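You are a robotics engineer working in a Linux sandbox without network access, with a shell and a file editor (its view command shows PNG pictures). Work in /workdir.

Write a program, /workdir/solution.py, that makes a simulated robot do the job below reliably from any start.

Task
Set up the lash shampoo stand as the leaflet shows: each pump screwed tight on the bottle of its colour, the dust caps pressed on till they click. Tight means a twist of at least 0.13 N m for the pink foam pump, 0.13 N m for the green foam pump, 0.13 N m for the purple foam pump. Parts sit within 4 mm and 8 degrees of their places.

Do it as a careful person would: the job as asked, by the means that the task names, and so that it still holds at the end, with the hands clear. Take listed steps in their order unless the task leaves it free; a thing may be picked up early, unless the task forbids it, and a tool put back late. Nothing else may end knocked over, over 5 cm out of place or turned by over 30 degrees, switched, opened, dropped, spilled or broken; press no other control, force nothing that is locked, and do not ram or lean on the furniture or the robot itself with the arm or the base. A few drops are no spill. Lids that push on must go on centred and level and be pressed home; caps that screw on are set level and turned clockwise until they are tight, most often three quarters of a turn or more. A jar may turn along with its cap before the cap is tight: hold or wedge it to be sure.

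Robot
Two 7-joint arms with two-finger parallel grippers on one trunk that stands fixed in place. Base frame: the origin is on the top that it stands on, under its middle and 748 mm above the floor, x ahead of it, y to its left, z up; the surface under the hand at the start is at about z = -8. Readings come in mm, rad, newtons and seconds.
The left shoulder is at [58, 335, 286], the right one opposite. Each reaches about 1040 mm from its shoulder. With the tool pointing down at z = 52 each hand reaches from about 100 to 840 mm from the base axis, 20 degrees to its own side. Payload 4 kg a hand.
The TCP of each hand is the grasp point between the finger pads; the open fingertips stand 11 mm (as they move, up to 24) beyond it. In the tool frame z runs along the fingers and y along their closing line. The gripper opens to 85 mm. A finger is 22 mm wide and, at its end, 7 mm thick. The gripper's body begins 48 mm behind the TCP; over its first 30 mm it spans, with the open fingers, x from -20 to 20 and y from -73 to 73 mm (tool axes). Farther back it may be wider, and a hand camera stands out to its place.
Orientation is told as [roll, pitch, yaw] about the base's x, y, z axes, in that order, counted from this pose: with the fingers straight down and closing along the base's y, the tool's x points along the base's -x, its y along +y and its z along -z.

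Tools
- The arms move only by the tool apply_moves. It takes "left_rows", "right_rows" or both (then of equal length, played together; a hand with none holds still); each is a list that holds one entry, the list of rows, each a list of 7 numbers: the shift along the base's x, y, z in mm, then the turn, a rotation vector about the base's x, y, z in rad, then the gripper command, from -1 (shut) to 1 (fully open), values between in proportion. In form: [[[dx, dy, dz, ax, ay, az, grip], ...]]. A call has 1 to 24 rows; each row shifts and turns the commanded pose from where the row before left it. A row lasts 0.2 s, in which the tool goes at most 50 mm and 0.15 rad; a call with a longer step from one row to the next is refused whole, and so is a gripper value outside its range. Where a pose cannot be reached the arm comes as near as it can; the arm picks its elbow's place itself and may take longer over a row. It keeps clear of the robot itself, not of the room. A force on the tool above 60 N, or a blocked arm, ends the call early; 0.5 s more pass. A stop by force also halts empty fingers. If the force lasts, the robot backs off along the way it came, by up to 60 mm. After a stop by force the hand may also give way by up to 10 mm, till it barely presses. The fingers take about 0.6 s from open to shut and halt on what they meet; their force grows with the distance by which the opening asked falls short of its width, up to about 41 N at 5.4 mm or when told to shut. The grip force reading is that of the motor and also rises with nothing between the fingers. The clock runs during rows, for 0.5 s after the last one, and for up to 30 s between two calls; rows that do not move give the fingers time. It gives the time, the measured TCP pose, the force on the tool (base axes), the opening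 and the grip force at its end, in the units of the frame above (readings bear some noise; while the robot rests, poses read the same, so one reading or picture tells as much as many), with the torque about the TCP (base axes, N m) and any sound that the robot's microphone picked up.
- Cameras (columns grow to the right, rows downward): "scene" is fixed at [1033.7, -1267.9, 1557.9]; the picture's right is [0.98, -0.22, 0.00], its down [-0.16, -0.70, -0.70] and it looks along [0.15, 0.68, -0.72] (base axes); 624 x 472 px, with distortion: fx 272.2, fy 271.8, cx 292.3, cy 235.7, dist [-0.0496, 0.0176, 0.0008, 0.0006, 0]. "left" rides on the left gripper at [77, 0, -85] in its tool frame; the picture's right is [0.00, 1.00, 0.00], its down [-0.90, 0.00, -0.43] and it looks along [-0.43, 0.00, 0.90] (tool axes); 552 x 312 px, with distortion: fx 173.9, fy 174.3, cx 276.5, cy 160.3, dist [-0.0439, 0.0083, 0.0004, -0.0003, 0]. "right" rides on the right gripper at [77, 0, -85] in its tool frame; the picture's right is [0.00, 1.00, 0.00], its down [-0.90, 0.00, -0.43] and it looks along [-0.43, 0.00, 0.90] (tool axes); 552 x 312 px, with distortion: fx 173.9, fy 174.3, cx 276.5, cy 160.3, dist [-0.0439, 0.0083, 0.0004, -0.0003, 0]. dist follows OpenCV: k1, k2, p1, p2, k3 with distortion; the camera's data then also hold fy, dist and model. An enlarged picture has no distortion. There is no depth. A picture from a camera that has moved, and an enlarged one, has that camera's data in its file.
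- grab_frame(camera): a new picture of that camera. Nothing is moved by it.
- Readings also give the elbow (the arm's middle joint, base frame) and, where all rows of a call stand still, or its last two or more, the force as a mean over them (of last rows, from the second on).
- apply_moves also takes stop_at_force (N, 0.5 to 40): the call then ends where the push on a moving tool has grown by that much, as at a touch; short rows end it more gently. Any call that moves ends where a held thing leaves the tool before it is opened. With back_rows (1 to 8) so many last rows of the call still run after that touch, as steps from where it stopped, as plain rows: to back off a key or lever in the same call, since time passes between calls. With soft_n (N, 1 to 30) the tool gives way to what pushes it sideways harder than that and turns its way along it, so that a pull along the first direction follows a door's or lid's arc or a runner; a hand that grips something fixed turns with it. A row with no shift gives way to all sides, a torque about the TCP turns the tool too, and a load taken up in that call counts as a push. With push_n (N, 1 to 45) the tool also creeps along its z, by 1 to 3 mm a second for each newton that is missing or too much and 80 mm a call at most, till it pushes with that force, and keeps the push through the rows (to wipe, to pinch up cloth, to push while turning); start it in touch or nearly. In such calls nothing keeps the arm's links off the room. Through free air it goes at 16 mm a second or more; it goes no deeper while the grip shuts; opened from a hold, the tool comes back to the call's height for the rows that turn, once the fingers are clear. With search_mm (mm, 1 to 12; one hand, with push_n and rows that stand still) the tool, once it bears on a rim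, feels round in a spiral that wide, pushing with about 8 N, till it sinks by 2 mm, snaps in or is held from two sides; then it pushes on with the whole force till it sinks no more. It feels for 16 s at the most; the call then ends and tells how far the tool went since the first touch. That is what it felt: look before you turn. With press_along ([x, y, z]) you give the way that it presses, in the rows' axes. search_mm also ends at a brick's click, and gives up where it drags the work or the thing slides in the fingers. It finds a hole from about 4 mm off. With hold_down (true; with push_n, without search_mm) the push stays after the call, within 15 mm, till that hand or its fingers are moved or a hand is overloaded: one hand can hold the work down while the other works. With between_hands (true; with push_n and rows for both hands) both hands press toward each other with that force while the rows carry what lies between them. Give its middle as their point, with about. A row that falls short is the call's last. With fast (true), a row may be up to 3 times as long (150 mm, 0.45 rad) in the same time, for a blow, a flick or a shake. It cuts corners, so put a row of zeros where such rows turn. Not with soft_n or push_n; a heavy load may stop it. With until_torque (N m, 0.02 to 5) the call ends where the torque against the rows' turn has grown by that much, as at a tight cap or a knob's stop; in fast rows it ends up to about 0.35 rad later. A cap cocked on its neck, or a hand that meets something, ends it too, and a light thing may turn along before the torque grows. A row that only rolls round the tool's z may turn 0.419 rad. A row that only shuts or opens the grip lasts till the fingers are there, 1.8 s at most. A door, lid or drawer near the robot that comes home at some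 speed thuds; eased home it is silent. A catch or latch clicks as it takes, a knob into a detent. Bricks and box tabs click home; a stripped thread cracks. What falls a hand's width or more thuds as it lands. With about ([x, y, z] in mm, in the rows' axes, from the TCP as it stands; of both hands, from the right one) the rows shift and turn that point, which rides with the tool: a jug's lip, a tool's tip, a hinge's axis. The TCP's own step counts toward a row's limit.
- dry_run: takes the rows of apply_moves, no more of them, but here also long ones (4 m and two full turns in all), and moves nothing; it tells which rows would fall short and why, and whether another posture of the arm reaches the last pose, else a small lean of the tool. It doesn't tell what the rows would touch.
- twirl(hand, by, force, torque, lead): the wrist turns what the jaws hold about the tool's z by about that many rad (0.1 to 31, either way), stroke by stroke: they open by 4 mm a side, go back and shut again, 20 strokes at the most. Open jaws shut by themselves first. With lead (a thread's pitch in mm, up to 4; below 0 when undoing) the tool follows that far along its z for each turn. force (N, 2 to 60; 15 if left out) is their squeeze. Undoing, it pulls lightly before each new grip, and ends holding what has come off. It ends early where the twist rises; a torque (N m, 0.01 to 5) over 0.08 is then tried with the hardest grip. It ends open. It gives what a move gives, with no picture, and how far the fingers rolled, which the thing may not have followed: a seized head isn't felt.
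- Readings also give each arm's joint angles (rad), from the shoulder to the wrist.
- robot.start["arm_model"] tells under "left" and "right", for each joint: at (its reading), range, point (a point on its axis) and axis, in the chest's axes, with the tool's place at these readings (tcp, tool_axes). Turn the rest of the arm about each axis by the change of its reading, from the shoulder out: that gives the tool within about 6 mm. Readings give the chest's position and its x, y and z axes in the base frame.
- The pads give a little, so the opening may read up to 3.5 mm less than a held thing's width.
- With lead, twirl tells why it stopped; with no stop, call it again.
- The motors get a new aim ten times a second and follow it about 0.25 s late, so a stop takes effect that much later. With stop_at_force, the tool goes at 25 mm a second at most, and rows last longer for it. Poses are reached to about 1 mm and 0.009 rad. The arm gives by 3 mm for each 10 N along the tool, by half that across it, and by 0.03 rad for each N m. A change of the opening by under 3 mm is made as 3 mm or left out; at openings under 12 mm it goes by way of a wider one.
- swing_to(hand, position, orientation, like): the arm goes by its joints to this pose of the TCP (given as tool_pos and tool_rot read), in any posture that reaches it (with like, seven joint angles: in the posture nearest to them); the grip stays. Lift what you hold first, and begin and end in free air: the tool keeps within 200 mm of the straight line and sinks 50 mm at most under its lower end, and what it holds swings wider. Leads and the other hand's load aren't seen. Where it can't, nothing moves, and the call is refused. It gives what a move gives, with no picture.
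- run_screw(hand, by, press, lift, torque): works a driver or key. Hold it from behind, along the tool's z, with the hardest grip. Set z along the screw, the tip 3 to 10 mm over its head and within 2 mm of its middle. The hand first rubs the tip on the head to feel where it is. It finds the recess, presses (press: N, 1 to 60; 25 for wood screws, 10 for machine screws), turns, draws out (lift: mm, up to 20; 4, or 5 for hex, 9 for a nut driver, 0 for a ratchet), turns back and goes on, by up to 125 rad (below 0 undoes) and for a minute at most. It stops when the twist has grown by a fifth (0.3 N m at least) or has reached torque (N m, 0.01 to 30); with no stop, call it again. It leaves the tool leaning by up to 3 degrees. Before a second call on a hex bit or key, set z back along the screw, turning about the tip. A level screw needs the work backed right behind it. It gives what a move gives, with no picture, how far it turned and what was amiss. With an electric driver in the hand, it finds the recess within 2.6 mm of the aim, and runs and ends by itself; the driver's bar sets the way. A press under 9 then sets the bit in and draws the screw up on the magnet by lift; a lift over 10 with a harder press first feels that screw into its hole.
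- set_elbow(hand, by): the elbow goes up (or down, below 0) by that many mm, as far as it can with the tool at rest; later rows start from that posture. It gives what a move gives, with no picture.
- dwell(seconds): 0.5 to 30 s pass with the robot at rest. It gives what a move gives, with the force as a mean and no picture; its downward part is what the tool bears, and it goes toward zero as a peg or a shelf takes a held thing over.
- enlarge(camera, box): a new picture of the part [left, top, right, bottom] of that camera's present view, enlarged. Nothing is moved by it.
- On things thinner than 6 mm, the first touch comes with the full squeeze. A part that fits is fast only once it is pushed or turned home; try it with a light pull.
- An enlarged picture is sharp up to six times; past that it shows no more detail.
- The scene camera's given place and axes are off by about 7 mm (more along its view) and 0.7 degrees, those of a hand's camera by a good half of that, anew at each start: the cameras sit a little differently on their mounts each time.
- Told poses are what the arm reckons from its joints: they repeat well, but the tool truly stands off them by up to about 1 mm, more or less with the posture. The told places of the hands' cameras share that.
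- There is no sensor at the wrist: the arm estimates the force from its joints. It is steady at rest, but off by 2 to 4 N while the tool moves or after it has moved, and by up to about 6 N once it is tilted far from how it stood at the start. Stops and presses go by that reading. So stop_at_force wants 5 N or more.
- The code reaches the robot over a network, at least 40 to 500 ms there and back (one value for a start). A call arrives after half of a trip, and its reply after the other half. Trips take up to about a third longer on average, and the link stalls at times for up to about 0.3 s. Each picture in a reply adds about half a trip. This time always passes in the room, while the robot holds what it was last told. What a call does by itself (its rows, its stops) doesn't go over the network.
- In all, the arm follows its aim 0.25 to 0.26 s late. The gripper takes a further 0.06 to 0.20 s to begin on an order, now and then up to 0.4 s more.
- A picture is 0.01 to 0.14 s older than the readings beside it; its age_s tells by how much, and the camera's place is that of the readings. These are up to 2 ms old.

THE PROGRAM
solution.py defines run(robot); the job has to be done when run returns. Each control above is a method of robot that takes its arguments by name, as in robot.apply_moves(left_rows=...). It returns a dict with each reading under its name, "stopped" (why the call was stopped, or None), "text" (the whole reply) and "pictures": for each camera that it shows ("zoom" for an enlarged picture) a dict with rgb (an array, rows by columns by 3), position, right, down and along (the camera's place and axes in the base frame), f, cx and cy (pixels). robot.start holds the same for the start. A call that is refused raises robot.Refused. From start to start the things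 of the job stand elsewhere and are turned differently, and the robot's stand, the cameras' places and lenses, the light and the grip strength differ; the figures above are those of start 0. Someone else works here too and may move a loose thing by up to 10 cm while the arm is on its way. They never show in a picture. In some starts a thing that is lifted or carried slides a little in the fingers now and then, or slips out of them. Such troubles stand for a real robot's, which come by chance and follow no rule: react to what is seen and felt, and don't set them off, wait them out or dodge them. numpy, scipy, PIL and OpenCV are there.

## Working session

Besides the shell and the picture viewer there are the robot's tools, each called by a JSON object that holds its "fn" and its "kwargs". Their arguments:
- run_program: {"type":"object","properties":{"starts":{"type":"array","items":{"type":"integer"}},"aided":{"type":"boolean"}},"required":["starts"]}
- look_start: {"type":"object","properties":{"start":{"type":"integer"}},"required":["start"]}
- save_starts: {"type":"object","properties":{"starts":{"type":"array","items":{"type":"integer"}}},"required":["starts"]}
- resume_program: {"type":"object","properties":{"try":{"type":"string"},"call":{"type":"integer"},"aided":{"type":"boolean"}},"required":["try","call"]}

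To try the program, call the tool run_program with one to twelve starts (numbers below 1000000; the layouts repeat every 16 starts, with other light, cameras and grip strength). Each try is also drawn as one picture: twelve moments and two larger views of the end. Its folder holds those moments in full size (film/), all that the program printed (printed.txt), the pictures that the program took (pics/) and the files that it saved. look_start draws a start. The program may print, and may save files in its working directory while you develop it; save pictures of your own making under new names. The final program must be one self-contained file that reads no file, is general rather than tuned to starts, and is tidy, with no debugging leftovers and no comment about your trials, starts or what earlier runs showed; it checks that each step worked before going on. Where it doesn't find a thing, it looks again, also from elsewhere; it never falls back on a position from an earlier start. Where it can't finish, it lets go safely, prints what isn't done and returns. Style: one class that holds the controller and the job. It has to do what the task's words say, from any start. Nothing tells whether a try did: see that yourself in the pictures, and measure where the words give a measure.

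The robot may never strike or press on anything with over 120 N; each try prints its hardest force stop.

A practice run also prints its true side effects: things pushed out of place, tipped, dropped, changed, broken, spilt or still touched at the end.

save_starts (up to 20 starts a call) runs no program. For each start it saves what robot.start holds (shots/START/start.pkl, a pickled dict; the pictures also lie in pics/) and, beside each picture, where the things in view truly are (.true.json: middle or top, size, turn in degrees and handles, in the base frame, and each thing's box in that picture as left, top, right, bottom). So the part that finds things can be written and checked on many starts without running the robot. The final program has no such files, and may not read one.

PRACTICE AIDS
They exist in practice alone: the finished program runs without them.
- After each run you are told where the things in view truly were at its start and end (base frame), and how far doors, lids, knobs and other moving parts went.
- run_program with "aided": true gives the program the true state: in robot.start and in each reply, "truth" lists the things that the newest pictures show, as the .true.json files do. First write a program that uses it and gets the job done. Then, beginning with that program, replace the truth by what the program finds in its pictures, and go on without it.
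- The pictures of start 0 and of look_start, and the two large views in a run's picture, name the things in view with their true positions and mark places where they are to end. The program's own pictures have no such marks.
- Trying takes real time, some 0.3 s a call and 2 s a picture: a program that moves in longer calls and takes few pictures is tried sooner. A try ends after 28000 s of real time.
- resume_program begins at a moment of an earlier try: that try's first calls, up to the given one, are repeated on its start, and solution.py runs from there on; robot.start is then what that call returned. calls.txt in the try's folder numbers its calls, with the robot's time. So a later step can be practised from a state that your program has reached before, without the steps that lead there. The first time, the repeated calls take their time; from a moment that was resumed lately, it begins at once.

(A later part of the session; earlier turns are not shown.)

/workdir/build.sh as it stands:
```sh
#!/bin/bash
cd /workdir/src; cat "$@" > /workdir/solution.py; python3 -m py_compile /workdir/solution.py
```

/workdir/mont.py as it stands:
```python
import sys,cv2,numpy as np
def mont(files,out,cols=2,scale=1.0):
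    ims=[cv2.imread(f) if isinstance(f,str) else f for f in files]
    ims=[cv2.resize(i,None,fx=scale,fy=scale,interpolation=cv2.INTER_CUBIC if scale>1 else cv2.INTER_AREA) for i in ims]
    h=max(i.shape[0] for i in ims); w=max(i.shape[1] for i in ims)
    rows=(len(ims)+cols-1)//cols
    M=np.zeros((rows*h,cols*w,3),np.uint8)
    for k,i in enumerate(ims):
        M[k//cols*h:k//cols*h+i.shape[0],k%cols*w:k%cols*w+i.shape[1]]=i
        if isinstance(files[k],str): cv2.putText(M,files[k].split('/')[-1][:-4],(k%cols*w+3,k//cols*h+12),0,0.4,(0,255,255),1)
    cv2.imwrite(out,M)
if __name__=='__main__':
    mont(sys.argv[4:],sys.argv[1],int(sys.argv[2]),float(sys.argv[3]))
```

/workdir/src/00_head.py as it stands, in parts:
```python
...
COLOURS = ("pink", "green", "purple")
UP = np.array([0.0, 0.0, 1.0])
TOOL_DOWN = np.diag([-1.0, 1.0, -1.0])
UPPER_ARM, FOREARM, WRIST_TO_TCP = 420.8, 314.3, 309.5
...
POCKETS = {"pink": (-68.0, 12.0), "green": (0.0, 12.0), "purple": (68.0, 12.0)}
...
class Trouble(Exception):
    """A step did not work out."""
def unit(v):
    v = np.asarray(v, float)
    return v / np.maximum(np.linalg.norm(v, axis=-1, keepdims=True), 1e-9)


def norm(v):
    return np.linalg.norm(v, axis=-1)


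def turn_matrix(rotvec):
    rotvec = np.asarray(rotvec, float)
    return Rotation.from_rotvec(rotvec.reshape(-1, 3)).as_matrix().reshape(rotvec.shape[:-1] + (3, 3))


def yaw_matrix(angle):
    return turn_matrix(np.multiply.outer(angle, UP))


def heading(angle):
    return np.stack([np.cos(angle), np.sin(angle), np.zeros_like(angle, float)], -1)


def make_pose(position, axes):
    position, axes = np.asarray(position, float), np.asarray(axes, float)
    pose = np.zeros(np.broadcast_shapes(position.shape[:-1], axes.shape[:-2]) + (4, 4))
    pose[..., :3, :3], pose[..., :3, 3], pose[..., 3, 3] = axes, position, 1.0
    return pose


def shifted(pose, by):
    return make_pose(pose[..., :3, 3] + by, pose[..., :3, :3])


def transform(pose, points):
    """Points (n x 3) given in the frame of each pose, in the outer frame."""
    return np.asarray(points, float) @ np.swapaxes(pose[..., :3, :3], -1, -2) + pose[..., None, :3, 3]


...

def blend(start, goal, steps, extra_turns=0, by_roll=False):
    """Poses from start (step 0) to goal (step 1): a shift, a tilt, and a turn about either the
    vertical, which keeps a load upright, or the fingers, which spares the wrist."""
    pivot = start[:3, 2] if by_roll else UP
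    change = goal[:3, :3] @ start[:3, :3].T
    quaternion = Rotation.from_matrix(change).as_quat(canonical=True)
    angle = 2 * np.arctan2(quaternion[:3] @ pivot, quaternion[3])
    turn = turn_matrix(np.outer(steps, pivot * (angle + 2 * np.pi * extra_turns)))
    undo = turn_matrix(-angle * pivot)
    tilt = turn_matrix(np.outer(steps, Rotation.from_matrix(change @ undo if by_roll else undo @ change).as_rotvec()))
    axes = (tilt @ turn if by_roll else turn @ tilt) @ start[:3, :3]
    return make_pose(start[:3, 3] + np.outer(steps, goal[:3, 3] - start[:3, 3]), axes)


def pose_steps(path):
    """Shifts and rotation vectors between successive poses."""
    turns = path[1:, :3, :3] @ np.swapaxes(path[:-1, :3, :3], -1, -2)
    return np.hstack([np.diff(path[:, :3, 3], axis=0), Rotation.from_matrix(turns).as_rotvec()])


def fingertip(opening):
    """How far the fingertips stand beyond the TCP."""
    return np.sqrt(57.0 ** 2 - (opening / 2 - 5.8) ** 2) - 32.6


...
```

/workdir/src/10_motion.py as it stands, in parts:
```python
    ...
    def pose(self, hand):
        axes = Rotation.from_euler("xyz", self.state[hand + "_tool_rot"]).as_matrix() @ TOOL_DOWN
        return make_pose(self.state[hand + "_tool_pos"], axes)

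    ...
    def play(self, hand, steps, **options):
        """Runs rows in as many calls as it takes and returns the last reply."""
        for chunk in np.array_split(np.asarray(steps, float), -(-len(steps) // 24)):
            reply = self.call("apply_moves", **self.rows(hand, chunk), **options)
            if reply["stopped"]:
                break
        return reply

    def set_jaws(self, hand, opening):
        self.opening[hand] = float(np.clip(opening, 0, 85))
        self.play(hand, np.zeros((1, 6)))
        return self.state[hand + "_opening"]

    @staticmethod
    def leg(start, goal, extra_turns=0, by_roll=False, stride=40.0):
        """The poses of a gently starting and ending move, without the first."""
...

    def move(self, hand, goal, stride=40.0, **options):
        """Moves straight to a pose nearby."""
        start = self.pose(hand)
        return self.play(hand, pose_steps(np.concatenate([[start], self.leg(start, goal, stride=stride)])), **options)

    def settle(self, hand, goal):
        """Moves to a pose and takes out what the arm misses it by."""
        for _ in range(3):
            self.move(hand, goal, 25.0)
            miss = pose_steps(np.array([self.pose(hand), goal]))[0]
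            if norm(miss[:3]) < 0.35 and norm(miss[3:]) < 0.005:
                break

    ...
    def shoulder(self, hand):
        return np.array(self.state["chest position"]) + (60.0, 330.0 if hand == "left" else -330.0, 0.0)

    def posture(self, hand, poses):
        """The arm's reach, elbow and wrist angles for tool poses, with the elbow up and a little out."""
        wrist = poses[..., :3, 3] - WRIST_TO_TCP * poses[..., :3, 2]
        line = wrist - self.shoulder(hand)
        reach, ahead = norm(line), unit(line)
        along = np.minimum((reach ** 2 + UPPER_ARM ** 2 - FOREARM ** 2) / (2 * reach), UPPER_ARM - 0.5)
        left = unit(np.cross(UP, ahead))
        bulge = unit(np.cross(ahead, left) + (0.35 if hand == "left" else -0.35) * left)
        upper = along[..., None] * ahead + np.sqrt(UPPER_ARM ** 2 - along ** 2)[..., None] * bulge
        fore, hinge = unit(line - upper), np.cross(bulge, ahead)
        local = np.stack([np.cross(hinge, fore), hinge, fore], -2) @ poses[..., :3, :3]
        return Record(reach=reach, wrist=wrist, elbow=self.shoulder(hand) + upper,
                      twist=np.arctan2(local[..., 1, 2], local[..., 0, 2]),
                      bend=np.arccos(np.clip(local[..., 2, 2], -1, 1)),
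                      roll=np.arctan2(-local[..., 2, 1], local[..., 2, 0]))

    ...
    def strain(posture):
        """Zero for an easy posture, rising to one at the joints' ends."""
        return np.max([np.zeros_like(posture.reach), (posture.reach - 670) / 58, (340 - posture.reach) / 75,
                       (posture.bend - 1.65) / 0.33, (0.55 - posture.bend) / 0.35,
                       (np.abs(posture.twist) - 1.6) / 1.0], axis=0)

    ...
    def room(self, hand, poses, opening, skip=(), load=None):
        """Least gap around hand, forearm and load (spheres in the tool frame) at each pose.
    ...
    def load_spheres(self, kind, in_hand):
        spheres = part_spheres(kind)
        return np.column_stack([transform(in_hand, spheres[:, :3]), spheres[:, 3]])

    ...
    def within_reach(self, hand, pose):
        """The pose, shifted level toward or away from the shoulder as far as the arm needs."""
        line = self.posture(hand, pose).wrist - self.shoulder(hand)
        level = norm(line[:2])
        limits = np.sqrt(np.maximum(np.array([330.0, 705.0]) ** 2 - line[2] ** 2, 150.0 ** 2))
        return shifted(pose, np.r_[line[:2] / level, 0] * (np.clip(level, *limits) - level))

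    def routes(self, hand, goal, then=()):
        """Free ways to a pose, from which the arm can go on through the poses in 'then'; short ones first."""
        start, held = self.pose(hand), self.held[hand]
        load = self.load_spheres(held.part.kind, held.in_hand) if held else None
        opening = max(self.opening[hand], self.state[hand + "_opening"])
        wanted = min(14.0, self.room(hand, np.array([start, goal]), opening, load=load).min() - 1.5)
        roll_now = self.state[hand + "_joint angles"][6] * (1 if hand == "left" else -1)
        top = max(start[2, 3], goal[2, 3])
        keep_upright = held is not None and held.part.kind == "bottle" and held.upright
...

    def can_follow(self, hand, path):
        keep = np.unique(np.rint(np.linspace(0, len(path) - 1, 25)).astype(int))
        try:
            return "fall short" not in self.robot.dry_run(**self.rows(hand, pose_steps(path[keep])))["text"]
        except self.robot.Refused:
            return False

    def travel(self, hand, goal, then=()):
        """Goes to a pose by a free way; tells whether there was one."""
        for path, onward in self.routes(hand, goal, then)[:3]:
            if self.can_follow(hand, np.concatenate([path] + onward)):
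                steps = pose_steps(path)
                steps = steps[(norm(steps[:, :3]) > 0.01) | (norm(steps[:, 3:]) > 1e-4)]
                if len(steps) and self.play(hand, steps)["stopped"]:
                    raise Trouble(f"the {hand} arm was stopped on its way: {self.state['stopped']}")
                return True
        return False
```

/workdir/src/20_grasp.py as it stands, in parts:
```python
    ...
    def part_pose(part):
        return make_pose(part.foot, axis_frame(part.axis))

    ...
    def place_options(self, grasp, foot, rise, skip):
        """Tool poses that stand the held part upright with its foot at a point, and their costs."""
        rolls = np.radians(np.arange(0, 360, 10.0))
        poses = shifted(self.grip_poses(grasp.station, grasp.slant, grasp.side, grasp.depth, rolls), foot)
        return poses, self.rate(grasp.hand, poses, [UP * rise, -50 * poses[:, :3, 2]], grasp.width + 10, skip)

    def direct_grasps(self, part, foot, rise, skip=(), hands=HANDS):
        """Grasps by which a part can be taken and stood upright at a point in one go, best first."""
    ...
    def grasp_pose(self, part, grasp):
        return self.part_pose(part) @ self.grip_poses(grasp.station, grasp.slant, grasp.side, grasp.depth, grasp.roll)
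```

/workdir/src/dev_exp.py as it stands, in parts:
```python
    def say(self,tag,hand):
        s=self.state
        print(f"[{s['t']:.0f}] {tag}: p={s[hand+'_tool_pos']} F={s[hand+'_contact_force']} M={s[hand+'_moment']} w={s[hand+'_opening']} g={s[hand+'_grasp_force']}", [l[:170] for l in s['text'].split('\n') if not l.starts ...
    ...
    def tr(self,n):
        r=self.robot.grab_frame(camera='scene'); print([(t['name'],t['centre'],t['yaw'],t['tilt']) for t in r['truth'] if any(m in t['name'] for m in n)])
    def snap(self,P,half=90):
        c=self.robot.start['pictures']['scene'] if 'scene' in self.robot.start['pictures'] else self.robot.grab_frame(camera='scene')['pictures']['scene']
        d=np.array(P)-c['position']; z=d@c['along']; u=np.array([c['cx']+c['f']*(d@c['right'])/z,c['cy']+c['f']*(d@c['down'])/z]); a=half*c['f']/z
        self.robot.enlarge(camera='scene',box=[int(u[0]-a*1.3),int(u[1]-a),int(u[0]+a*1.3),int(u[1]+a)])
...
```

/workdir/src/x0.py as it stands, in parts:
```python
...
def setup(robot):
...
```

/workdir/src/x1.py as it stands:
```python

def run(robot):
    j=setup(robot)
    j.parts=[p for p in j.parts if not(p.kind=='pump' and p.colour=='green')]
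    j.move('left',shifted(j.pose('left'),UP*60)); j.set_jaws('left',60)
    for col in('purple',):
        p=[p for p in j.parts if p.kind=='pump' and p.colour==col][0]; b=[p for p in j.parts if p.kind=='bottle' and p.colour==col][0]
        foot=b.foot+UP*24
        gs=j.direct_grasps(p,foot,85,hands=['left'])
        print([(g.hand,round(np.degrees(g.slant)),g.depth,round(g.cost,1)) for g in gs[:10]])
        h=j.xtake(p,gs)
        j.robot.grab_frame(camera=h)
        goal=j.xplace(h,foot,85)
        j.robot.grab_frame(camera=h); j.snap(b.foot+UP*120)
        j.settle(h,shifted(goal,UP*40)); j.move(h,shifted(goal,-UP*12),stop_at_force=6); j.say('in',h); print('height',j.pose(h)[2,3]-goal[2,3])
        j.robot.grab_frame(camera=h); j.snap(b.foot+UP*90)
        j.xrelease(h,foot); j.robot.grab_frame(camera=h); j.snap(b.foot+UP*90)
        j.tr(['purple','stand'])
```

View /workdir/runs/011_start0/pics/084_left.png

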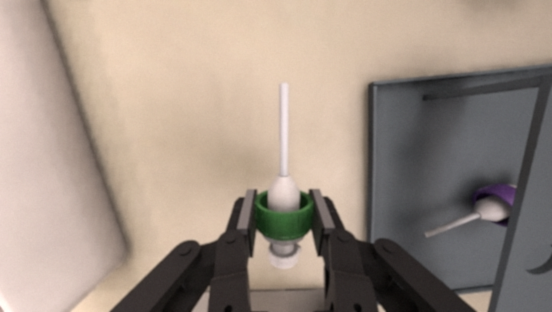

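```bash
cd /workdir && python3 - <<'EOF'
s=open('src/10_motion.py').read()
a=s.index('    def posture(self'); b=s.index('    @staticmethod\n    def strain')
s=s[:a]+'''    def forearm(self, hand, wrist):
        """The elbow, up and a little out, and the forearm's axes (as rows) for places of the wrist."""
        line = wrist - self.shoulder(hand)
        reach, ahead = norm(line), unit(line)
        along = np.minimum((reach ** 2 + UPPER_ARM ** 2 - FOREARM ** 2) / (2 * reach), UPPER_ARM - 0.5)
        left = unit(np.cross(UP, ahead))
        bulge = unit(np.cross(ahead, left) + (0.35 if hand == "left" else -0.35) * left)
        upper = along[..., None] * ahead + np.sqrt(UPPER_ARM ** 2 - along ** 2)[..., None] * bulge
        fore, hinge = unit(line - upper), np.cross(bulge, ahead)
        return self.shoulder(hand) + upper, np.stack([np.cross(hinge, fore), hinge, fore], -2)

    def posture(self, hand, poses):
        """The arm's reach, elbow and three wrist angles for tool poses."""
        wrist = poses[..., :3, 3] - WRIST_TO_TCP * poses[..., :3, 2]
        elbow, axes = self.forearm(hand, wrist)
        local = axes @ poses[..., :3, :3]
        return Record(reach=norm(wrist - self.shoulder(hand)), wrist=wrist, elbow=elbow,
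                      twist=np.arctan2(local[..., 1, 2], local[..., 0, 2]),
                      bend=np.arccos(np.clip(local[..., 2, 2], -1, 1)),
                      roll=np.arctan2(-local[..., 2, 1], local[..., 2, 0]))

    def swing(self, hand, start, goal):
        """The poses, without the first, of a move that changes the wrist's place and angles evenly."""
        arm = self.posture(hand, np.array([start, goal]))
        line = arm.wrist - self.shoulder(hand)
        ends = np.stack([norm(line[:, :2]), np.arctan2(line[:, 1], line[:, 0]), line[:, 2],
                         arm.twist, arm.bend, arm.roll + np.pi], 1)

        def poses_at(steps):
            between = ends[0] + np.outer(steps, ends[1] - ends[0])
            wrist = self.shoulder(hand) + between[:, :1] * heading(between[:, 1]) + between[:, 2:3] * UP
            axes = np.swapaxes(self.forearm(hand, wrist)[1], 1, 2) @ Rotation.from_euler("ZYZ", between[:, 3:]).as_matrix()
            return make_pose(wrist + WRIST_TO_TCP * axes[:, :, 2], axes)

        return paced(poses_at, 40.0)

'''+s[b:]
a=s.index('    @staticmethod\n    def leg'); b=s.index('    def move(self')
s=s[:a]+s[b:]
s=s.replace('self.leg(','leg(')
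a=s.index('    def routes(self'); b=s.index('    def can_follow')
s=s[:a]+'''    def routes(self, hand, start, goal, opening, load=None, upright=False):
        """Yields free ways between two poses, the lower ones first; 'upright' keeps a load from tilting."""
        ends = np.array([start, goal])
        wanted = min(14.0, self.room(hand, ends, opening, load=load).min() - 1.5)
        hardest = max(1.0, self.strain(self.posture(hand, ends)).max() + 0.02)
        for lift in (None, 0, 60, 120, 190, 270):
            first, last = ends if lift is None else (
                self.within_reach(hand, shifted(end, UP * (ends[:, 2, 3].max() + lift - end[2, 3]))) for end in ends)
            middles = [leg(first, last, turns) for turns in ((0, -1, 1) if upright else (0,))]
            if not upright:
                middles.append(self.swing(hand, first, last))
            for middle in middles:
                path = np.concatenate([[start], leg(start, first), middle, leg(last, goal)])
                arm = self.posture(hand, path)
                if (self.strain(arm).max() <= hardest and np.abs(np.diff(arm.roll)).max() < np.pi
                        and self.room(hand, path, opening, load=load).min() >= wanted):
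                    yield path

'''+s[b:]
a=s.index('    def travel(self')
s=s[:a]+'''    def travel(self, hand, goal, then=()):
        """Goes by a free way to a pose from which the arm can go on through the poses in 'then'.

        Tells whether there was such a way."""
        held = self.held[hand]
        load = self.load_spheres(held.part.kind, held.in_hand) if held else None
        opening = max(self.opening[hand], self.state[hand + "_opening"])
        onward = [leg(a, b) for a, b in zip([goal, *then], then)]
        for path in itertools.islice(self.routes(hand, self.pose(hand), goal, opening, load, bool(held and held.upright)), 4):
            if self.can_follow(hand, np.concatenate([path] + onward)):
                steps = pose_steps(path)
                steps = steps[(norm(steps[:, :3]) > 0.01) | (norm(steps[:, 3:]) > 1e-4)]
                if len(steps) and self.play(hand, steps)["stopped"]:
                    raise Trouble(f"the {hand} arm was stopped on its way: {self.state['stopped']}")
                return True
        return False

'''
open('src/10_motion.py','w').write(s)
s=open('src/00_head.py').read()
a=s.index('def blend('); b=s.index('def pose_steps')
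s=s[:a]+'''def blend(start, goal, steps, extra_turns=0):
    """Poses from start (step 0) to goal (step 1): a shift, a tilt and a turn about the vertical."""
    change = goal[:3, :3] @ start[:3, :3].T
    quaternion = Rotation.from_matrix(change).as_quat(canonical=True)
    angle = 2 * np.arctan2(quaternion[2], quaternion[3])
    tilt = turn_matrix(np.outer(steps, Rotation.from_matrix(yaw_matrix(-angle) @ change).as_rotvec()))
    axes = yaw_matrix(steps * (angle + 2 * np.pi * extra_turns)) @ tilt @ start[:3, :3]
    return make_pose(start[:3, 3] + np.outer(steps, goal[:3, 3] - start[:3, 3]), axes)


'''+s[b:]
a=s.index('def fingertip')
s=s[:a]+'''def paced(poses_at, stride):
    """The poses, without the first, that cut a move into rows and start and end it gently."""
    rough = pose_steps(poses_at(np.linspace(0, 1, 9)))
    count = int(np.ceil(8 * 1.2 * max(norm(rough[:, :3]).max() / stride, norm(rough[:, 3:]).max() / 0.14)))
    weights = np.r_[0.45, np.ones(count - 1), 0.45] if count > 2 else np.ones(max(count, 1))
    return poses_at(np.cumsum(weights) / weights.sum())


def leg(start, goal, extra_turns=0, stride=40.0):
    return paced(lambda steps: blend(start, goal, steps, extra_turns), stride)


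'''+s[a:]
open('src/00_head.py','w').write(s)
EOF
cat > tmp/t3.py <<'EOF'
exec(open('/workdir/tmp/plan_test.py').read().split("if __name__")[0])
np.set_printoptions(precision=2,suppress=True,linewidth=200)
j=load(0)
for p in j.parts:
    if p.kind=='pump':
        c=p.foot+57.5*p.axis; p.axis=-heading(np.radians(dict(green=42,pink=111,purple=157)[p.colour])); p.foot=c-57.5*p.axis
    if p.kind=='bottle': p.foot=transform(j.stand,[(*POCKETS[p.colour],-26)])[0]
for col in COLOURS:
  p=[p for p in j.parts if p.kind=='pump' and p.colour==col][0]; b=[p for p in j.parts if p.kind=='bottle' and p.colour==col][0]
  foot=b.foot+UP*24
  g=j.direct_grasps(p,foot,85)[0]; P=j.grasp_pose(p,g); ih=np.linalg.inv(P)@j.part_pose(p); f=p.foot; p.foot=None
  poses,c=j.place_options(g,foot,85,[])
  for i in np.argsort(c)[:5]:
    t=time.time(); r=list(j.routes(g.hand,shifted(P,UP*45),shifted(poses[i],UP*85),37,j.load_spheres('pump',ih)))
    print(col,g.hand,np.degrees(g.slant),c[i],[len(x) for x in r],time.time()-t, [np.abs(pose_steps(x)).max(0) for x in r[:1]])
  p.foot=f
EOF
python3 tmp/t3.py
```

```text
pink left 78.0 1.072273139551398 [51, 53, 58, 62, 68] 0.03990316390991211 [array([15.71, 13.07, 30.18,  0.08,  0.06,  0.1 ])]
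pink left 78.0 1.4296192628403954 [50, 53, 57, 61] 0.034825801849365234 [array([14.25, 13.97, 30.18,  0.07,  0.06,  0.1 ])]
pink left 78.0 2.958807635550621 [52] 0.034646034240722656 [array([12.  , 13.76, 30.12,  0.07,  0.05,  0.1 ])]
pink left 78.0 inf [33] 0.033037424087524414 [array([29.03, 13.53, 30.18,  0.07,  0.07,  0.09])]
pink left 78.0 inf [27, 30, 32, 35, 37] 0.0376436710357666 [array([17.58, 17.96, 30.18,  0.08,  0.07,  0.08])]
green left 78.0 0.9648021069686035 [42, 45, 49, 52, 57] 0.03658699989318848 [array([10.47, 21.25, 30.05,  0.06,  0.04,  0.1 ])]
green left 78.0 1.3142219363535133 [44, 49, 52, 56] 0.03774619102478027 [array([10.44, 20.5 , 30.03,  0.06,  0.04,  0.1 ])]
green left 78.0 inf [27] 0.02934122085571289 [array([26.69, 24.11, 30.05,  0.07,  0.11,  0.05])]
green left 78.0 inf [26] 0.029517173767089844 [array([28.  , 25.12, 30.05,  0.07,  0.1 ,  0.04])]
green left 78.0 inf [22, 25, 27, 30, 33] 0.040740251541137695 [array([ 3.3 , 29.  , 30.05,  0.08,  0.09,  0.  ])]
purple left 78.0 2.6383442441464138 [] 0.03804373741149902 []
purple left 78.0 2.7868108404125325 [] 0.036110877990722656 []
purple left 78.0 3.27389411851219 [] 0.029935836791992188 []
purple left 78.0 4.530756393665943 [] 0.036913394927978516 []
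purple left 78.0 inf [] 0.048157453536987305 []
```

```bash
cd /workdir && sed -i "s/for col in('purple',)/for col in('pink',)/; s/j.tr(\['purple'/j.tr(['pink'/" src/x1.py && ./build.sh 00_head.py 10_motion.py 20_grasp.py dev_truth.py dev_exp.py x0.py x1.py
```

```text
(no output)
```

{"fn": "resume_program", "kwargs": {"try": "011_start0", "call": 70, "aided": true}}

```text
start 0: the program ran to its end; ended at 135 s after 33 calls; force stops 0; side effects: none; picture: runs/013_start0/film.png
truly, at the start (base frame, mm): foamer stand middle [460.0, -53.0, 8.0], turned -64.0 degrees; pink foamer bottle middle [366.0, -166.0, 45.0], turned 146.0 degrees; green foamer bottle middle [418.0, -305.0, 45.0], turned 46.0 degrees; purple foamer bottle middle [239.0, -175.0, 45.0], turned -148.0 degrees; cleansing brush middle [252.0, -246.0, 47.0], turned 49.0 degrees; cleansing brush middle [305.0, -185.0, 47.0], turned 49.0 degrees; pink foam pump middle [783.0, 386.0, 10.0], turned -159.0 degrees; clear dust cap middle [645.0, 1.0, 9.0], turned 4.0 degrees; green foam pump middle [546.0, 381.0, 10.0], turned -48.0 degrees; clear dust cap middle [742.0, 120.0, 15.0], turned 68.0 degrees; purple foam pump middle [641.0, 204.0, 16.0], turned -23.0 degrees; clear dust cap middle [781.0, 159.0, 15.0], turned 126.0 degrees; pump tray middle [673.0, 182.0, 33.0], turned 48.0 degrees; bottle tray middle [324.0, -255.0, 7.0], turned 49.0 degrees; lash shampoo stand leaflet middle [253.0, 150.0, 124.0], turned 43.0 degrees; pink staff t-shirt middle [344.0, 597.0, 40.0], its own corners (two of the hem, then the upper outer ends) [[420.0, 541.0, 0.0], [324.0, 590.0, -2.0], [490.0, 640.0, 8.0], [356.0, 507.0, -2.0]], the middle of its top edge [283.0, 695.0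, 1.0], 12% lying open
truly, at the end (base frame, mm): foamer stand middle [460.0, -53.0, 8.0], turned -64.0 degrees; pink foamer bottle middle [441.0, 13.0, 47.0], turned 149.0 degrees; green foamer bottle middle [471.0, -48.0, 47.0], turned 31.0 degrees; purple foamer bottle middle [500.0, -109.0, 47.0], turned 73.0 degrees; cleansing brush middle [252.0, -246.0, 47.0], turned 49.0 degrees; pink foam pump middle [441.0, 13.0, 73.0], turned -74.0 degrees; clear dust cap middle [645.0, 1.0, 9.0], turned 4.0 degrees; green foam pump middle [500.0, 266.0, 9.0], turned 23.0 degrees; purple foam pump middle [641.0, 204.0, 16.0], turned -1.0 degrees; lash shampoo stand leaflet middle [253.0, 150.0, 124.0], turned 43.0 degrees; bottle tray middle [324.0, -255.0, 7.0], turned 49.0 degrees; pump tray middle [673.0, 182.0, 33.0], turned 48.0 degrees
truly, parts that move: rose blush compact lid turns from 0 (shut) to 105 (open) degrees: -0 at the start, -0 to -0 on the way, -0 at the end; blonde brow powder case lid turns from 0 (shut) to 105 (open) degrees: -0 at the start, -0 to -0 on the way, -0 at the end; nude eye palette lid turns from 0 (shut) to 105 (open) degrees: 105 at the start, 105 to 105 on the way, 105 at the end
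[('left', 78, 16.0, np.float64(7.0)), ('left', 78, 16.0, np.float64(7.8)), ('left', 78, 16.0, np.float64(8.4)), ('left', 65, 16.0, np.float64(8.9)), ('left', 65, 16.0, np.float64(8.9)), ('left', 78, 11.0, np.float64(9.0)), ('left', 78, 16.0, np.float64(9.2)), ('left', 78, 11.0, np.float64(10.6))]
pump pink left 78.0 -1 16.0 14.999999999999998 6.968193334655945
[109] down: p=[788.0, 362.5, 25.1] F=[1.2, 0.2, 0.5] M=[-0.18, 0.15, 0.25] w=48.4 g=0.0 []
[114] shut: p=[788.3, 362.6, 26.4] F=[1.4, -0.7, -0.3] M=[-0.09, -0.12, 0.11] w=36.9 g=34.2 []
[114] lifted: p=[787.2, 363.4, 70.4] F=[1.7, 0.1, -1.1] M=[-0.14, 0.13, 0.02] w=36.9 g=34.4 []
[133] in: p=[426.4, 8.6, 99.6] F=[-2.3, 1.0, 0.9] M=[-0.16, -0.33, 0.01] w=36.9 g=33.9 ["stopped in row 2 (left hand): the force on the tool changed by as much as was asked; the commanded pose now lies on the row's line, as far along as the tool got"]
height -4.726587053084174
[('foamer stand', [460.0, -53.0, 8.0], -64.0, 0), ('pink foamer bottle', [441.0, 13.0, 47.0], 149.0, 0), ('pink foam pump', [441.0, 13.0, 73.0], -74.0, 0), ('lash shampoo stand leaflet', [253.0, 150.0, 124.0], 43.0, 0)]
```

```bash
cd /workdir && ls runs/013_start0/pics/*.png; tail -8 runs/013_start0/calls.txt; python3 mont.py tmp/m.png 2 1.0 $(ls runs/013_start0/pics/*.png | tail -6)
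```

```text
runs/013_start0/pics/105_left.png
runs/013_start0/pics/111_left.png
runs/013_start0/pics/112_scene.png
runs/013_start0/pics/113_zoom.png
runs/013_start0/pics/118_left.png
runs/013_start0/pics/119_scene.png
runs/013_start0/pics/120_zoom.png
runs/013_start0/pics/123_left.png
runs/013_start0/pics/124_scene.png
runs/013_start0/pics/125_zoom.png
runs/013_start0/pics/126_scene.png
96 132.9 s grab_frame
97 133.0 s enlarge
98 134.1 s apply_moves
99 135.0 s apply_moves
100 135.1 s grab_frame
101 135.2 s grab_frame
102 135.3 s enlarge
103 135.4 s grab_frame
```

View /workdir/tmp/m.png

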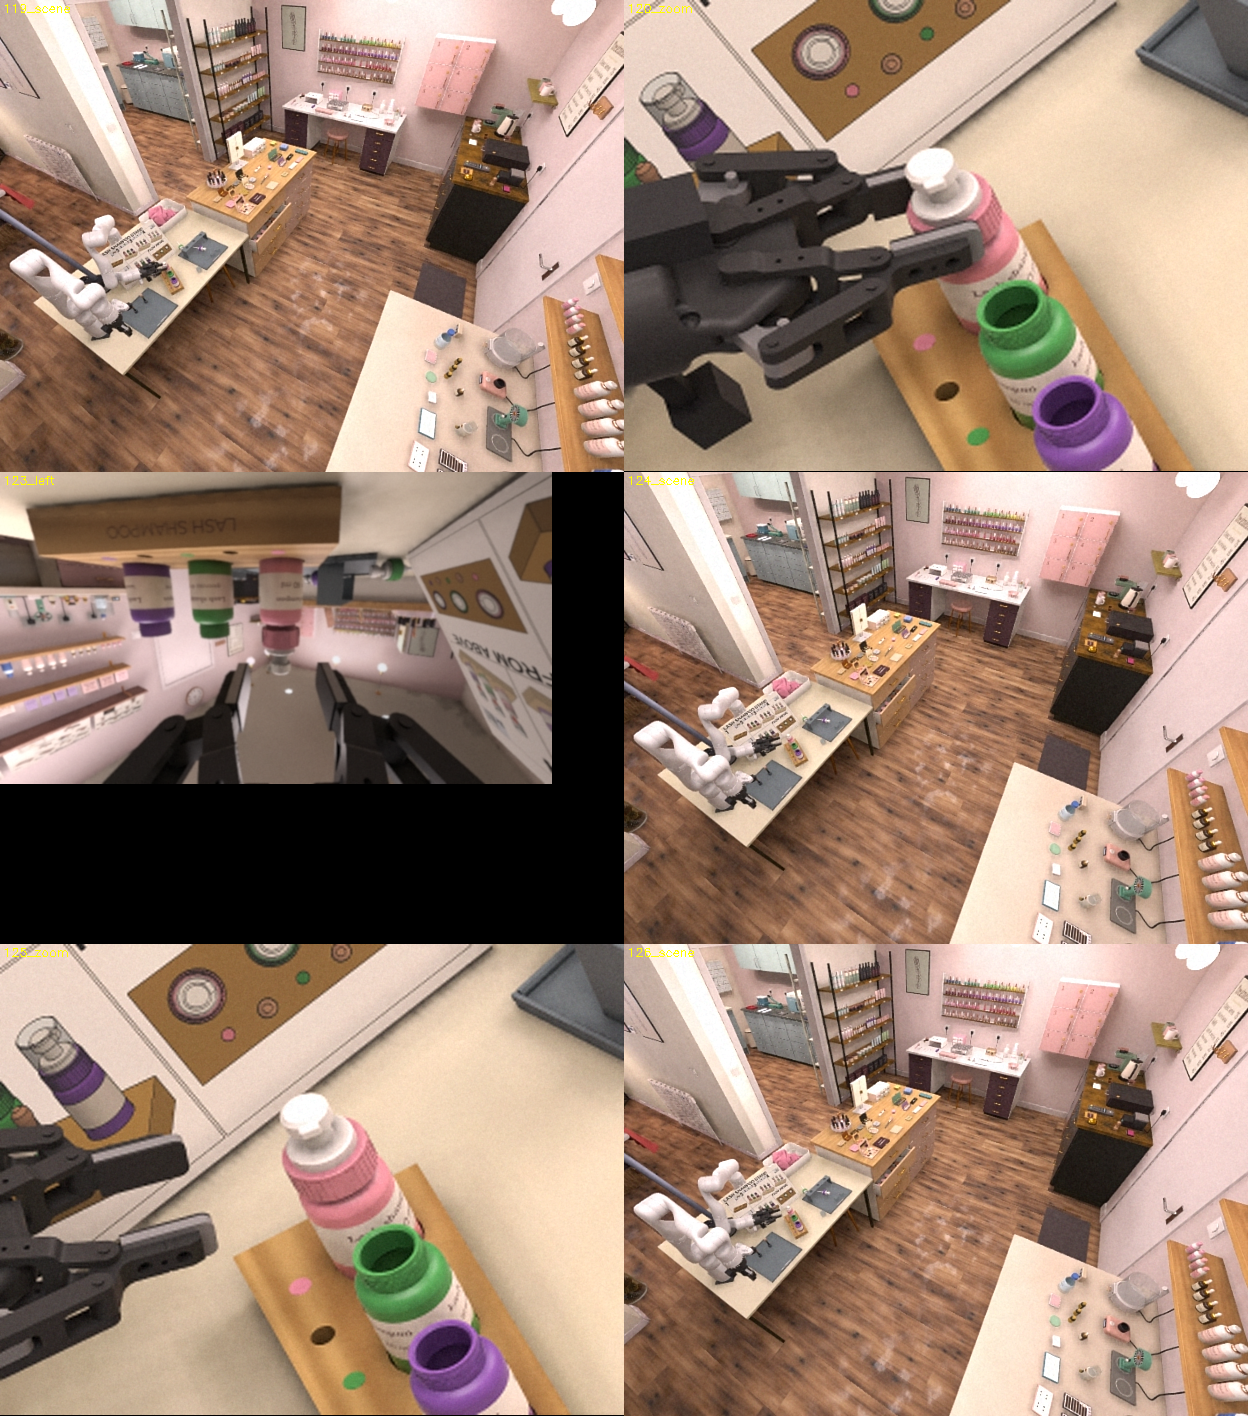

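```bash
cd /workdir && cat > src/x1.py <<'EOF'

def run(robot):
    j=setup(robot); h='left'
    j.parts=[p for p in j.parts if not(p.kind=='pump' and p.colour=='green')]
    p=[p for p in j.parts if p.kind=='pump' and p.colour=='pink'][0]; b=[p for p in j.parts if p.kind=='bottle' and p.colour=='pink'][0]
    p.foot=b.foot+UP*16; p.axis=UP
    P=make_pose(p.foot+UP*(86.5+7),yaw_matrix(np.radians(np.arange(0,360,5.)))@TOOL_DOWN)
    a=j.posture(h,P); print(np.round(a.roll,1)); print(j.room(h,P,48,[p,b]))
    i=np.argmin(np.abs(a.roll+2.6)); goal=P[i]
    j.opening[h]=50
    print(j.travel(h,shifted(goal,UP*60),[goal])); print(j.state['left_joint angles'])
    j.settle(h,goal); j.say('at',h); j.set_jaws(h,27); j.say('shut',h)
    j.tr(['pink f'])
    for k in range(10):
        j.play(h,[[0,0,0,0,0,-0.125]]*4,until_torque=0.25); j.say('turn',h); print(j.state['left_joint angles'][6],j.state['left_tool_rot'][2])
        if k%2: j.tr(['pink f'])
        if j.state['stopped']: break
    j.tr(['pink f'])
EOF
./build.sh 00_head.py 10_motion.py 20_grasp.py dev_truth.py dev_exp.py x0.py x1.py
```

```text
(no output)
```

{"fn": "resume_program", "kwargs": {"try": "013_start0", "call": 103, "aided": true}}

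```text
start 0: the program ran to its end; ended at 164 s after 24 calls; force stops 0; side effects: foamer pump pink is still touched; picture: runs/014_start0/film.png
truly, at the start (base frame, mm): foamer stand middle [460.0, -53.0, 8.0], turned -64.0 degrees; pink foamer bottle middle [366.0, -166.0, 45.0], turned 146.0 degrees; green foamer bottle middle [418.0, -305.0, 45.0], turned 46.0 degrees; purple foamer bottle middle [239.0, -175.0, 45.0], turned -148.0 degrees; cleansing brush middle [252.0, -246.0, 47.0], turned 49.0 degrees; cleansing brush middle [305.0, -185.0, 47.0], turned 49.0 degrees; pink foam pump middle [783.0, 386.0, 10.0], turned -159.0 degrees; clear dust cap middle [645.0, 1.0, 9.0], turned 4.0 degrees; green foam pump middle [546.0, 381.0, 10.0], turned -48.0 degrees; clear dust cap middle [742.0, 120.0, 15.0], turned 68.0 degrees; purple foam pump middle [641.0, 204.0, 16.0], turned -23.0 degrees; clear dust cap middle [781.0, 159.0, 15.0], turned 126.0 degrees; pump tray middle [673.0, 182.0, 33.0], turned 48.0 degrees; bottle tray middle [324.0, -255.0, 7.0], turned 49.0 degrees; lash shampoo stand leaflet middle [253.0, 150.0, 124.0], turned 43.0 degrees; pink staff t-shirt middle [344.0, 597.0, 40.0], its own corners (two of the hem, then the upper outer ends) [[420.0, 541.0, 0.0], [324.0, 590.0, -2.0], [490.0, 640.0, 8.0], [356.0, 507.0, -2.0]], the middle of its top edge [283.0, 695.0, 1.0], 12% lying open
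truly, at the end (base frame, mm): foamer stand middle [460.0, -53.0, 8.0], turned -64.0 degrees; pink foamer bottle middle [441.0, 12.0, 47.0], turned -136.0 degrees; green foamer bottle middle [471.0, -48.0, 47.0], turned 31.0 degrees; purple foamer bottle middle [500.0, -109.0, 47.0], turned 73.0 degrees; cleansing brush middle [252.0, -246.0, 47.0], turned 49.0 degrees; green foam pump middle [499.0, 253.0, 17.0], turned -96.0 degrees; purple foam pump middle [641.0, 204.0, 16.0], turned -22.0 degrees; lash shampoo stand leaflet middle [253.0, 150.0, 124.0], turned 43.0 degrees; pump tray middle [673.0, 182.0, 33.0], turned 48.0 degrees; bottle tray middle [324.0, -255.0, 7.0], turned 49.0 degrees
truly, parts that move: rose blush compact lid turns from 0 (shut) to 105 (open) degrees: -0 at the start, -0 to -0 on the way, -0 at the end; blonde brow powder case lid turns from 0 (shut) to 105 (open) degrees: -0 at the start, -0 to -0 on the way, -0 at the end; nude eye palette lid turns from 0 (shut) to 105 (open) degrees: 105 at the start, 105 to 105 on the way, 105 at the end
  1.1  1.
  0.9  0.8  0.7  0.6  0.5  0.4  0.4  0.3  0.2  0.1  0.  -0.1 -0.2 -0.3
 -0.3 -0.4 -0.5 -0.6 -0.7 -0.8 -0.9 -1.  -1.  -1.1 -1.2 -1.3 -1.4 -1.5
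 -1.6 -1.6 -1.7 -1.8 -1.9 -2.  -2.1 -2.2 -2.3 -2.3 -2.4 -2.5 -2.6 -2.7
 -2.8 -2.9 -3.  -3.  -3.1  3.1  3.   2.9  2.8  2.7  2.6  2.5  2.5  2.4
  2.3  2.2]
[19.3 18.9 18.7 18.9 19.4 19.7 19.7 19.  18.7 18.8 19.1 19.8 20.7 22.
 23.5 25.2 27.1 29.2 31.4 33.7 36.  38.4 40.8 43.2 41.8 39.4 37.  34.6
 32.3 30.  27.9 25.9 24.1 22.5 21.2 20.1 19.3 18.9 18.7 18.9 19.4 19.7
 19.7 19.  18.7 18.8 19.1 19.8 20.7 22.  23.5 25.2 27.1 29.2 31.4 33.7
 36.  38.4 40.8 43.2 41.8 39.4 37.  34.6 32.3 30.  27.9 25.9 24.1 22.5
 21.2 20.1]
True
[0.845, 0.571, 0.248, 1.55, -0.157, 1.04, -2.129]
[148] at: p=[441.3, 12.8, 108.1] F=[2.5, 0.5, -0.4] M=[-0.09, 0.3, 0.04] w=50.8 g=0.0 []
[149] shut: p=[441.0, 12.7, 109.0] F=[2.0, 0.8, -0.8] M=[-0.13, 0.22, 0.0] w=36.3 g=35.7 []
[('pink foamer bottle', [441.0, 12.0, 47.0], 150.0, 0), ('pink foam pump', [441.0, 12.0, 74.0], -76.0, 0)]
[150] turn: p=[440.8, 13.5, 108.9] F=[0.6, 0.1, 0.0] M=[-0.08, 0.06, 0.05] w=36.3 g=34.4 []
-1.703 -2.075
[151] turn: p=[441.5, 13.1, 108.7] F=[0.6, 0.4, -0.6] M=[0.02, 0.18, -0.06] w=36.3 g=34.9 []
-1.299 -2.573
[('pink foamer bottle', [442.0, 13.0, 47.0], 93.0, 0)]
[153] turn: p=[441.1, 13.1, 108.7] F=[0.8, 1.2, 0.3] M=[-0.12, -0.01, 0.11] w=36.3 g=35.0 []
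-0.883 -3.075
[155] turn: p=[441.3, 13.3, 108.6] F=[1.3, 0.3, -0.6] M=[-0.16, 0.02, 0.03] w=36.3 g=34.4 []
-0.476 2.714
[('pink foamer bottle', [442.0, 13.0, 47.0], 36.0, 0), ('pink foam pump', [442.0, 12.0, 73.0], 170.0, 0)]
[157] turn: p=[440.9, 13.7, 108.5] F=[2.0, 0.5, 0.1] M=[0.04, 0.29, 0.02] w=36.3 g=34.8 []
-0.073 2.21
[158] turn: p=[441.3, 13.4, 108.5] F=[1.8, 1.5, 0.4] M=[0.03, 0.35, 0.11] w=36.3 g=34.9 []
0.342 1.71
[('pink foamer bottle', [441.0, 12.0, 47.0], -22.0, 0), ('pink foam pump', [441.0, 12.0, 74.0], 113.0, 0)]
[159] turn: p=[441.0, 13.6, 108.3] F=[1.8, 0.5, -1.1] M=[0.31, 0.29, 0.07] w=36.3 g=34.8 []
0.764 1.211
[161] turn: p=[441.4, 13.3, 108.5] F=[1.1, 2.3, 0.0] M=[0.17, 0.14, -0.01] w=36.3 g=34.7 []
1.182 0.712
[('pink foamer bottle', [441.0, 12.0, 47.0], -79.0, 0)]
[162] turn: p=[440.8, 13.5, 108.3] F=[0.7, 2.2, 0.1] M=[-0.05, 0.27, 0.11] w=36.3 g=34.6 []
1.609 0.209
[164] turn: p=[441.5, 13.5, 108.4] F=[0.8, 2.0, -1.0] M=[0.02, 0.15, 0.17] w=36.3 g=34.5 []
2.046 -0.29
[('pink foamer bottle', [441.0, 12.0, 47.0], -136.0, 0)]
[('pink foamer bottle', [441.0, 12.0, 47.0], -136.0, 0)]
```

```bash
cd /workdir && cat runs/014_start0/calls.txt | tail -26 | head -12; cat > src/x1.py <<'EOF'

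def run(robot):
    j=setup(robot); h='left'; j.opening[h]=27
    j.tr(['pink f'])
    j.play(h,np.zeros((5,6)),push_n=30); j.say('push',h)
    for k in range(10):
        j.play(h,[[0,0,0,0,0,0.1]]*0+[[0,0,0,0,0,-0.1]]*5,push_n=30); j.say('turn',h); print(j.state['left_joint angles'][6],j.state['left_tool_rot'][2])
        j.tr(['pink f'])
        if j.state['stopped']: break
    j.snap(j.pose(h)[:3,3])
EOF
./build.sh 00_head.py 10_motion.py 20_grasp.py dev_truth.py dev_exp.py x0.py x1.py
```

```text
102 133.5 s enlarge
103 133.6 s grab_frame
104 134.1 s dry_run
105 139.5 s apply_moves
106 144.7 s apply_moves
107 146.1 s apply_moves
108 146.8 s apply_moves
109 147.6 s apply_moves
110 148.6 s apply_moves
111 148.6 s grab_frame
112 150.1 s apply_moves
113 151.4 s apply_moves
```

{"fn": "resume_program", "kwargs": {"try": "014_start0", "call": 111, "aided": true}}

```text
start 0: the program ran to its end; ended at 168 s after 23 calls; force stops 0; side effects: foamer pump pink is still touched; picture: runs/015_start0/film.png
truly, at the start (base frame, mm): foamer stand middle [460.0, -53.0, 8.0], turned -64.0 degrees; pink foamer bottle middle [366.0, -166.0, 45.0], turned 146.0 degrees; green foamer bottle middle [418.0, -305.0, 45.0], turned 46.0 degrees; purple foamer bottle middle [239.0, -175.0, 45.0], turned -148.0 degrees; cleansing brush middle [252.0, -246.0, 47.0], turned 49.0 degrees; cleansing brush middle [305.0, -185.0, 47.0], turned 49.0 degrees; pink foam pump middle [783.0, 386.0, 10.0], turned -159.0 degrees; clear dust cap middle [645.0, 1.0, 9.0], turned 4.0 degrees; green foam pump middle [546.0, 381.0, 10.0], turned -48.0 degrees; clear dust cap middle [742.0, 120.0, 15.0], turned 68.0 degrees; purple foam pump middle [641.0, 204.0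, 16.0], turned -23.0 degrees; clear dust cap middle [781.0, 159.0, 15.0], turned 126.0 degrees; pump tray middle [673.0, 182.0, 33.0], turned 48.0 degrees; bottle tray middle [324.0, -255.0, 7.0], turned 49.0 degrees; lash shampoo stand leaflet middle [253.0, 150.0, 124.0], turned 43.0 degrees; pink staff t-shirt middle [344.0, 597.0, 40.0], its own corners (two of the hem, then the upper outer ends) [[420.0, 541.0, 0.0], [324.0, 590.0, -2.0], [490.0, 640.0, 8.0], [356.0, 507.0, -2.0]], the middle of its top edge [283.0, 695.0, 1.0], 12% lying open
truly, at the end (base frame, mm): foamer stand middle [460.0, -53.0, 8.0], turned -64.0 degrees; pink foamer bottle middle [443.0, 12.0, 47.0], turned 145.0 degrees; green foamer bottle middle [471.0, -49.0, 47.0], turned 31.0 degrees; purple foamer bottle middle [500.0, -109.0, 47.0], turned 73.0 degrees; cleansing brush middle [252.0, -246.0, 47.0], turned 49.0 degrees; pink foam pump middle [443.0, 12.0, 71.0], turned -3.0 degrees; clear dust cap middle [645.0, 1.0, 9.0], turned 4.0 degrees; green foam pump middle [499.0, 253.0, 17.0], turned -96.0 degrees; purple foam pump middle [641.0, 204.0, 16.0], turned -22.0 degrees; lash shampoo stand leaflet middle [253.0, 150.0, 124.0], turned 43.0 degrees; pump tray middle [673.0, 182.0, 33.0], turned 48.0 degrees; bottle tray middle [324.0, -255.0, 7.0], turned 49.0 degrees
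[('pink foamer bottle', [441.0, 12.0, 47.0], 150.0, 0), ('pink foam pump', [441.0, 12.0, 73.0], -76.0, 0)]
[151] push: p=[441.8, 12.5, 108.6] F=[-4.2, 5.1, 30.4] M=[0.23, 0.52, -0.01] w=36.3 g=34.7 []
[152] turn: p=[442.2, 12.5, 108.3] F=[-4.8, 5.4, 28.9] M=[0.26, 0.48, 0.12] w=36.3 g=35.0 []
-1.695 -2.066
[('pink foamer bottle', [442.0, 12.0, 47.0], 149.0, 1), ('pink foam pump', [442.0, 12.0, 73.0], -104.0, 1)]
[154] turn: p=[442.4, 12.8, 107.8] F=[-4.7, 6.6, 29.0] M=[0.15, 0.38, 0.22] w=36.3 g=34.9 []
-1.285 -2.569
[('pink foamer bottle', [442.0, 12.0, 47.0], 148.0, 1), ('pink foam pump', [442.0, 12.0, 73.0], -133.0, 1)]
[156] turn: p=[442.7, 13.1, 107.4] F=[-2.7, 7.0, 29.4] M=[0.13, 0.46, 0.13] w=36.3 g=35.3 []
-0.88 -3.07
[('pink foamer bottle', [443.0, 13.0, 47.0], 148.0, 1), ('pink foam pump', [443.0, 12.0, 72.0], -162.0, 1)]
[158] turn: p=[442.9, 12.5, 107.0] F=[-2.4, 7.3, 30.8] M=[0.06, 0.64, 0.08] w=36.3 g=35.2 []
-0.476 2.714
[('pink foamer bottle', [443.0, 12.0, 47.0], 147.0, 1), ('pink foam pump', [443.0, 12.0, 72.0], 170.0, 1)]
[159] turn: p=[442.8, 12.3, 106.7] F=[-2.8, 6.3, 28.0] M=[-0.02, 0.47, 0.05] w=36.3 g=34.6 []
-0.059 2.209
[('pink foamer bottle', [443.0, 12.0, 47.0], 147.0, 2), ('pink foam pump', [443.0, 12.0, 72.0], 141.0, 2)]
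[161] turn: p=[442.4, 12.0, 106.2] F=[-2.4, 5.3, 31.1] M=[0.02, 0.53, 0.03] w=36.0 g=34.7 []
0.354 1.711
[('pink foamer bottle', [442.0, 12.0, 47.0], 147.0, 2), ('pink foam pump', [442.0, 11.0, 72.0], 112.0, 2)]
[163] turn: p=[441.8, 11.9, 105.8] F=[-2.4, 5.4, 29.3] M=[-0.08, 0.85, 0.03] w=36.0 g=34.7 []
0.773 1.212
[('pink foamer bottle', [442.0, 12.0, 47.0], 147.0, 2), ('pink foam pump', [442.0, 11.0, 72.0], 83.0, 2)]
[164] turn: p=[441.8, 12.6, 105.4] F=[-2.4, 6.1, 31.6] M=[0.1, 0.58, 0.17] w=36.0 g=34.5 []
1.194 0.714
[('pink foamer bottle', [442.0, 12.0, 47.0], 146.0, 1), ('pink foam pump', [442.0, 12.0, 71.0], 55.0, 1)]
[166] turn: p=[442.5, 12.9, 104.6] F=[-3.8, 6.8, 29.7] M=[0.1, 0.46, 0.08] w=36.0 g=34.5 []
1.62 0.213
[('pink foamer bottle', [442.0, 12.0, 47.0], 146.0, 1), ('pink foam pump', [442.0, 12.0, 71.0], 26.0, 1)]
[168] turn: p=[442.8, 12.8, 104.2] F=[-1.6, 7.4, 28.9] M=[0.04, 0.33, 0.13] w=36.0 g=34.4 []
2.059 -0.288
[('pink foamer bottle', [443.0, 12.0, 47.0], 145.0, 1), ('pink foam pump', [443.0, 12.0, 71.0], -3.0, 1)]
```

```bash
cd /workdir && tail -3 runs/015_start0/calls.txt; cat > src/x1.py <<'EOF'

def run(robot):
    j=setup(robot); h='left'; j.opening[h]=27
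    j.set_jaws(h,46); j.play(h,[[0,0,0,0,0,0.4]]*11); j.set_jaws(h,27); j.say('shut',h)
    j.tr(['pink f','foamer stand'])
    j.play(h,np.zeros((5,6)),push_n=30); j.say('push',h)
    for k in range(9):
        j.play(h,[[0,0,0,0,0,-0.1]]*5,push_n=30,until_torque=0.3); j.say('turn',h); print(j.state['left_joint angles'][6],j.state['left_tool_rot'][2])
        j.tr(['pink f'])
        if j.state['stopped']: break
    j.snap(j.pose(h)[:3,3])
EOF
./build.sh 00_head.py 10_motion.py 20_grasp.py dev_truth.py dev_exp.py x0.py x1.py
```

```text
132 167.6 s apply_moves
133 167.7 s grab_frame
134 167.8 s enlarge
```

{"fn": "resume_program", "kwargs": {"try": "015_start0", "call": 133, "aided": true}}

```text
start 0: the program ran to its end; ended at 179 s after 8 calls; force stops 0; side effects: foamer bottle pink is still touched; picture: runs/016_start0/film.png
truly, at the start (base frame, mm): foamer stand middle [460.0, -53.0, 8.0], turned -64.0 degrees; pink foamer bottle middle [366.0, -166.0, 45.0], turned 146.0 degrees; green foamer bottle middle [418.0, -305.0, 45.0], turned 46.0 degrees; purple foamer bottle middle [239.0, -175.0, 45.0], turned -148.0 degrees; cleansing brush middle [252.0, -246.0, 47.0], turned 49.0 degrees; cleansing brush middle [305.0, -185.0, 47.0], turned 49.0 degrees; pink foam pump middle [783.0, 386.0, 10.0], turned -159.0 degrees; clear dust cap middle [645.0, 1.0, 9.0], turned 4.0 degrees; green foam pump middle [546.0, 381.0, 10.0], turned -48.0 degrees; clear dust cap middle [742.0, 120.0, 15.0], turned 68.0 degrees; purple foam pump middle [641.0, 204.0, 16.0], turned -23.0 degrees; clear dust cap middle [781.0, 159.0, 15.0], turned 126.0 degrees; pump tray middle [673.0, 182.0, 33.0], turned 48.0 degrees; bottle tray middle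 [324.0, -255.0, 7.0], turned 49.0 degrees; lash shampoo stand leaflet middle [253.0, 150.0, 124.0], turned 43.0 degrees; pink staff t-shirt middle [344.0, 597.0, 40.0], its own corners (two of the hem, then the upper outer ends) [[420.0, 541.0, 0.0], [324.0, 590.0, -2.0], [490.0, 640.0, 8.0], [356.0, 507.0, -2.0]], the middle of its top edge [283.0, 695.0, 1.0], 12% lying open
truly, at the end (base frame, mm): foamer stand middle [460.0, -53.0, 8.0], turned -64.0 degrees; pink foamer bottle middle [443.0, 13.0, 47.0], turned 128.0 degrees; green foamer bottle middle [471.0, -49.0, 47.0], turned 31.0 degrees; purple foamer bottle middle [500.0, -110.0, 47.0], turned 73.0 degrees; cleansing brush middle [252.0, -246.0, 47.0], turned 49.0 degrees; pink foam pump middle [443.0, 13.0, 71.0], turned -20.0 degrees; clear dust cap middle [645.0, 1.0, 9.0], turned 4.0 degrees; green foam pump middle [499.0, 253.0, 17.0], turned -96.0 degrees; purple foam pump middle [641.0, 204.0, 16.0], turned -22.0 degrees; lash shampoo stand leaflet middle [253.0, 150.0, 124.0], turned 43.0 degrees; pump tray middle [673.0, 182.0, 33.0], turned 48.0 degrees; bottle tray middle [324.0, -255.0, 7.0], turned 49.0 degrees
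[175] shut: p=[441.0, 13.4, 89.0] F=[0.6, 0.8, 0.1] M=[-0.09, -0.01, 0.01] w=40.0 g=40.9 []
[('foamer stand', [460.0, -53.0, 8.0], -64.0, 0), ('pink foamer bottle', [441.0, 13.0, 47.0], 145.0, 0), ('pink foam pump', [441.0, 13.0, 71.0], -3.0, 0)]
[177] push: p=[442.4, 12.7, 88.7] F=[-5.7, 4.8, 30.6] M=[0.1, 0.26, 0.02] w=40.0 g=40.4 []
[179] turn: p=[442.7, 13.0, 86.0] F=[0.2, -0.9, 0.5] M=[0.12, 0.08, 0.15] w=40.0 g=40.9 ['stopped in row 5 (left hand): the torque grew by the amount asked; the commanded pose is now the measured one']
-0.569 -2.534
[('pink foamer bottle', [443.0, 13.0, 47.0], 128.0, 0), ('pink foam pump', [443.0, 13.0, 71.0], -20.0, 0)]
```

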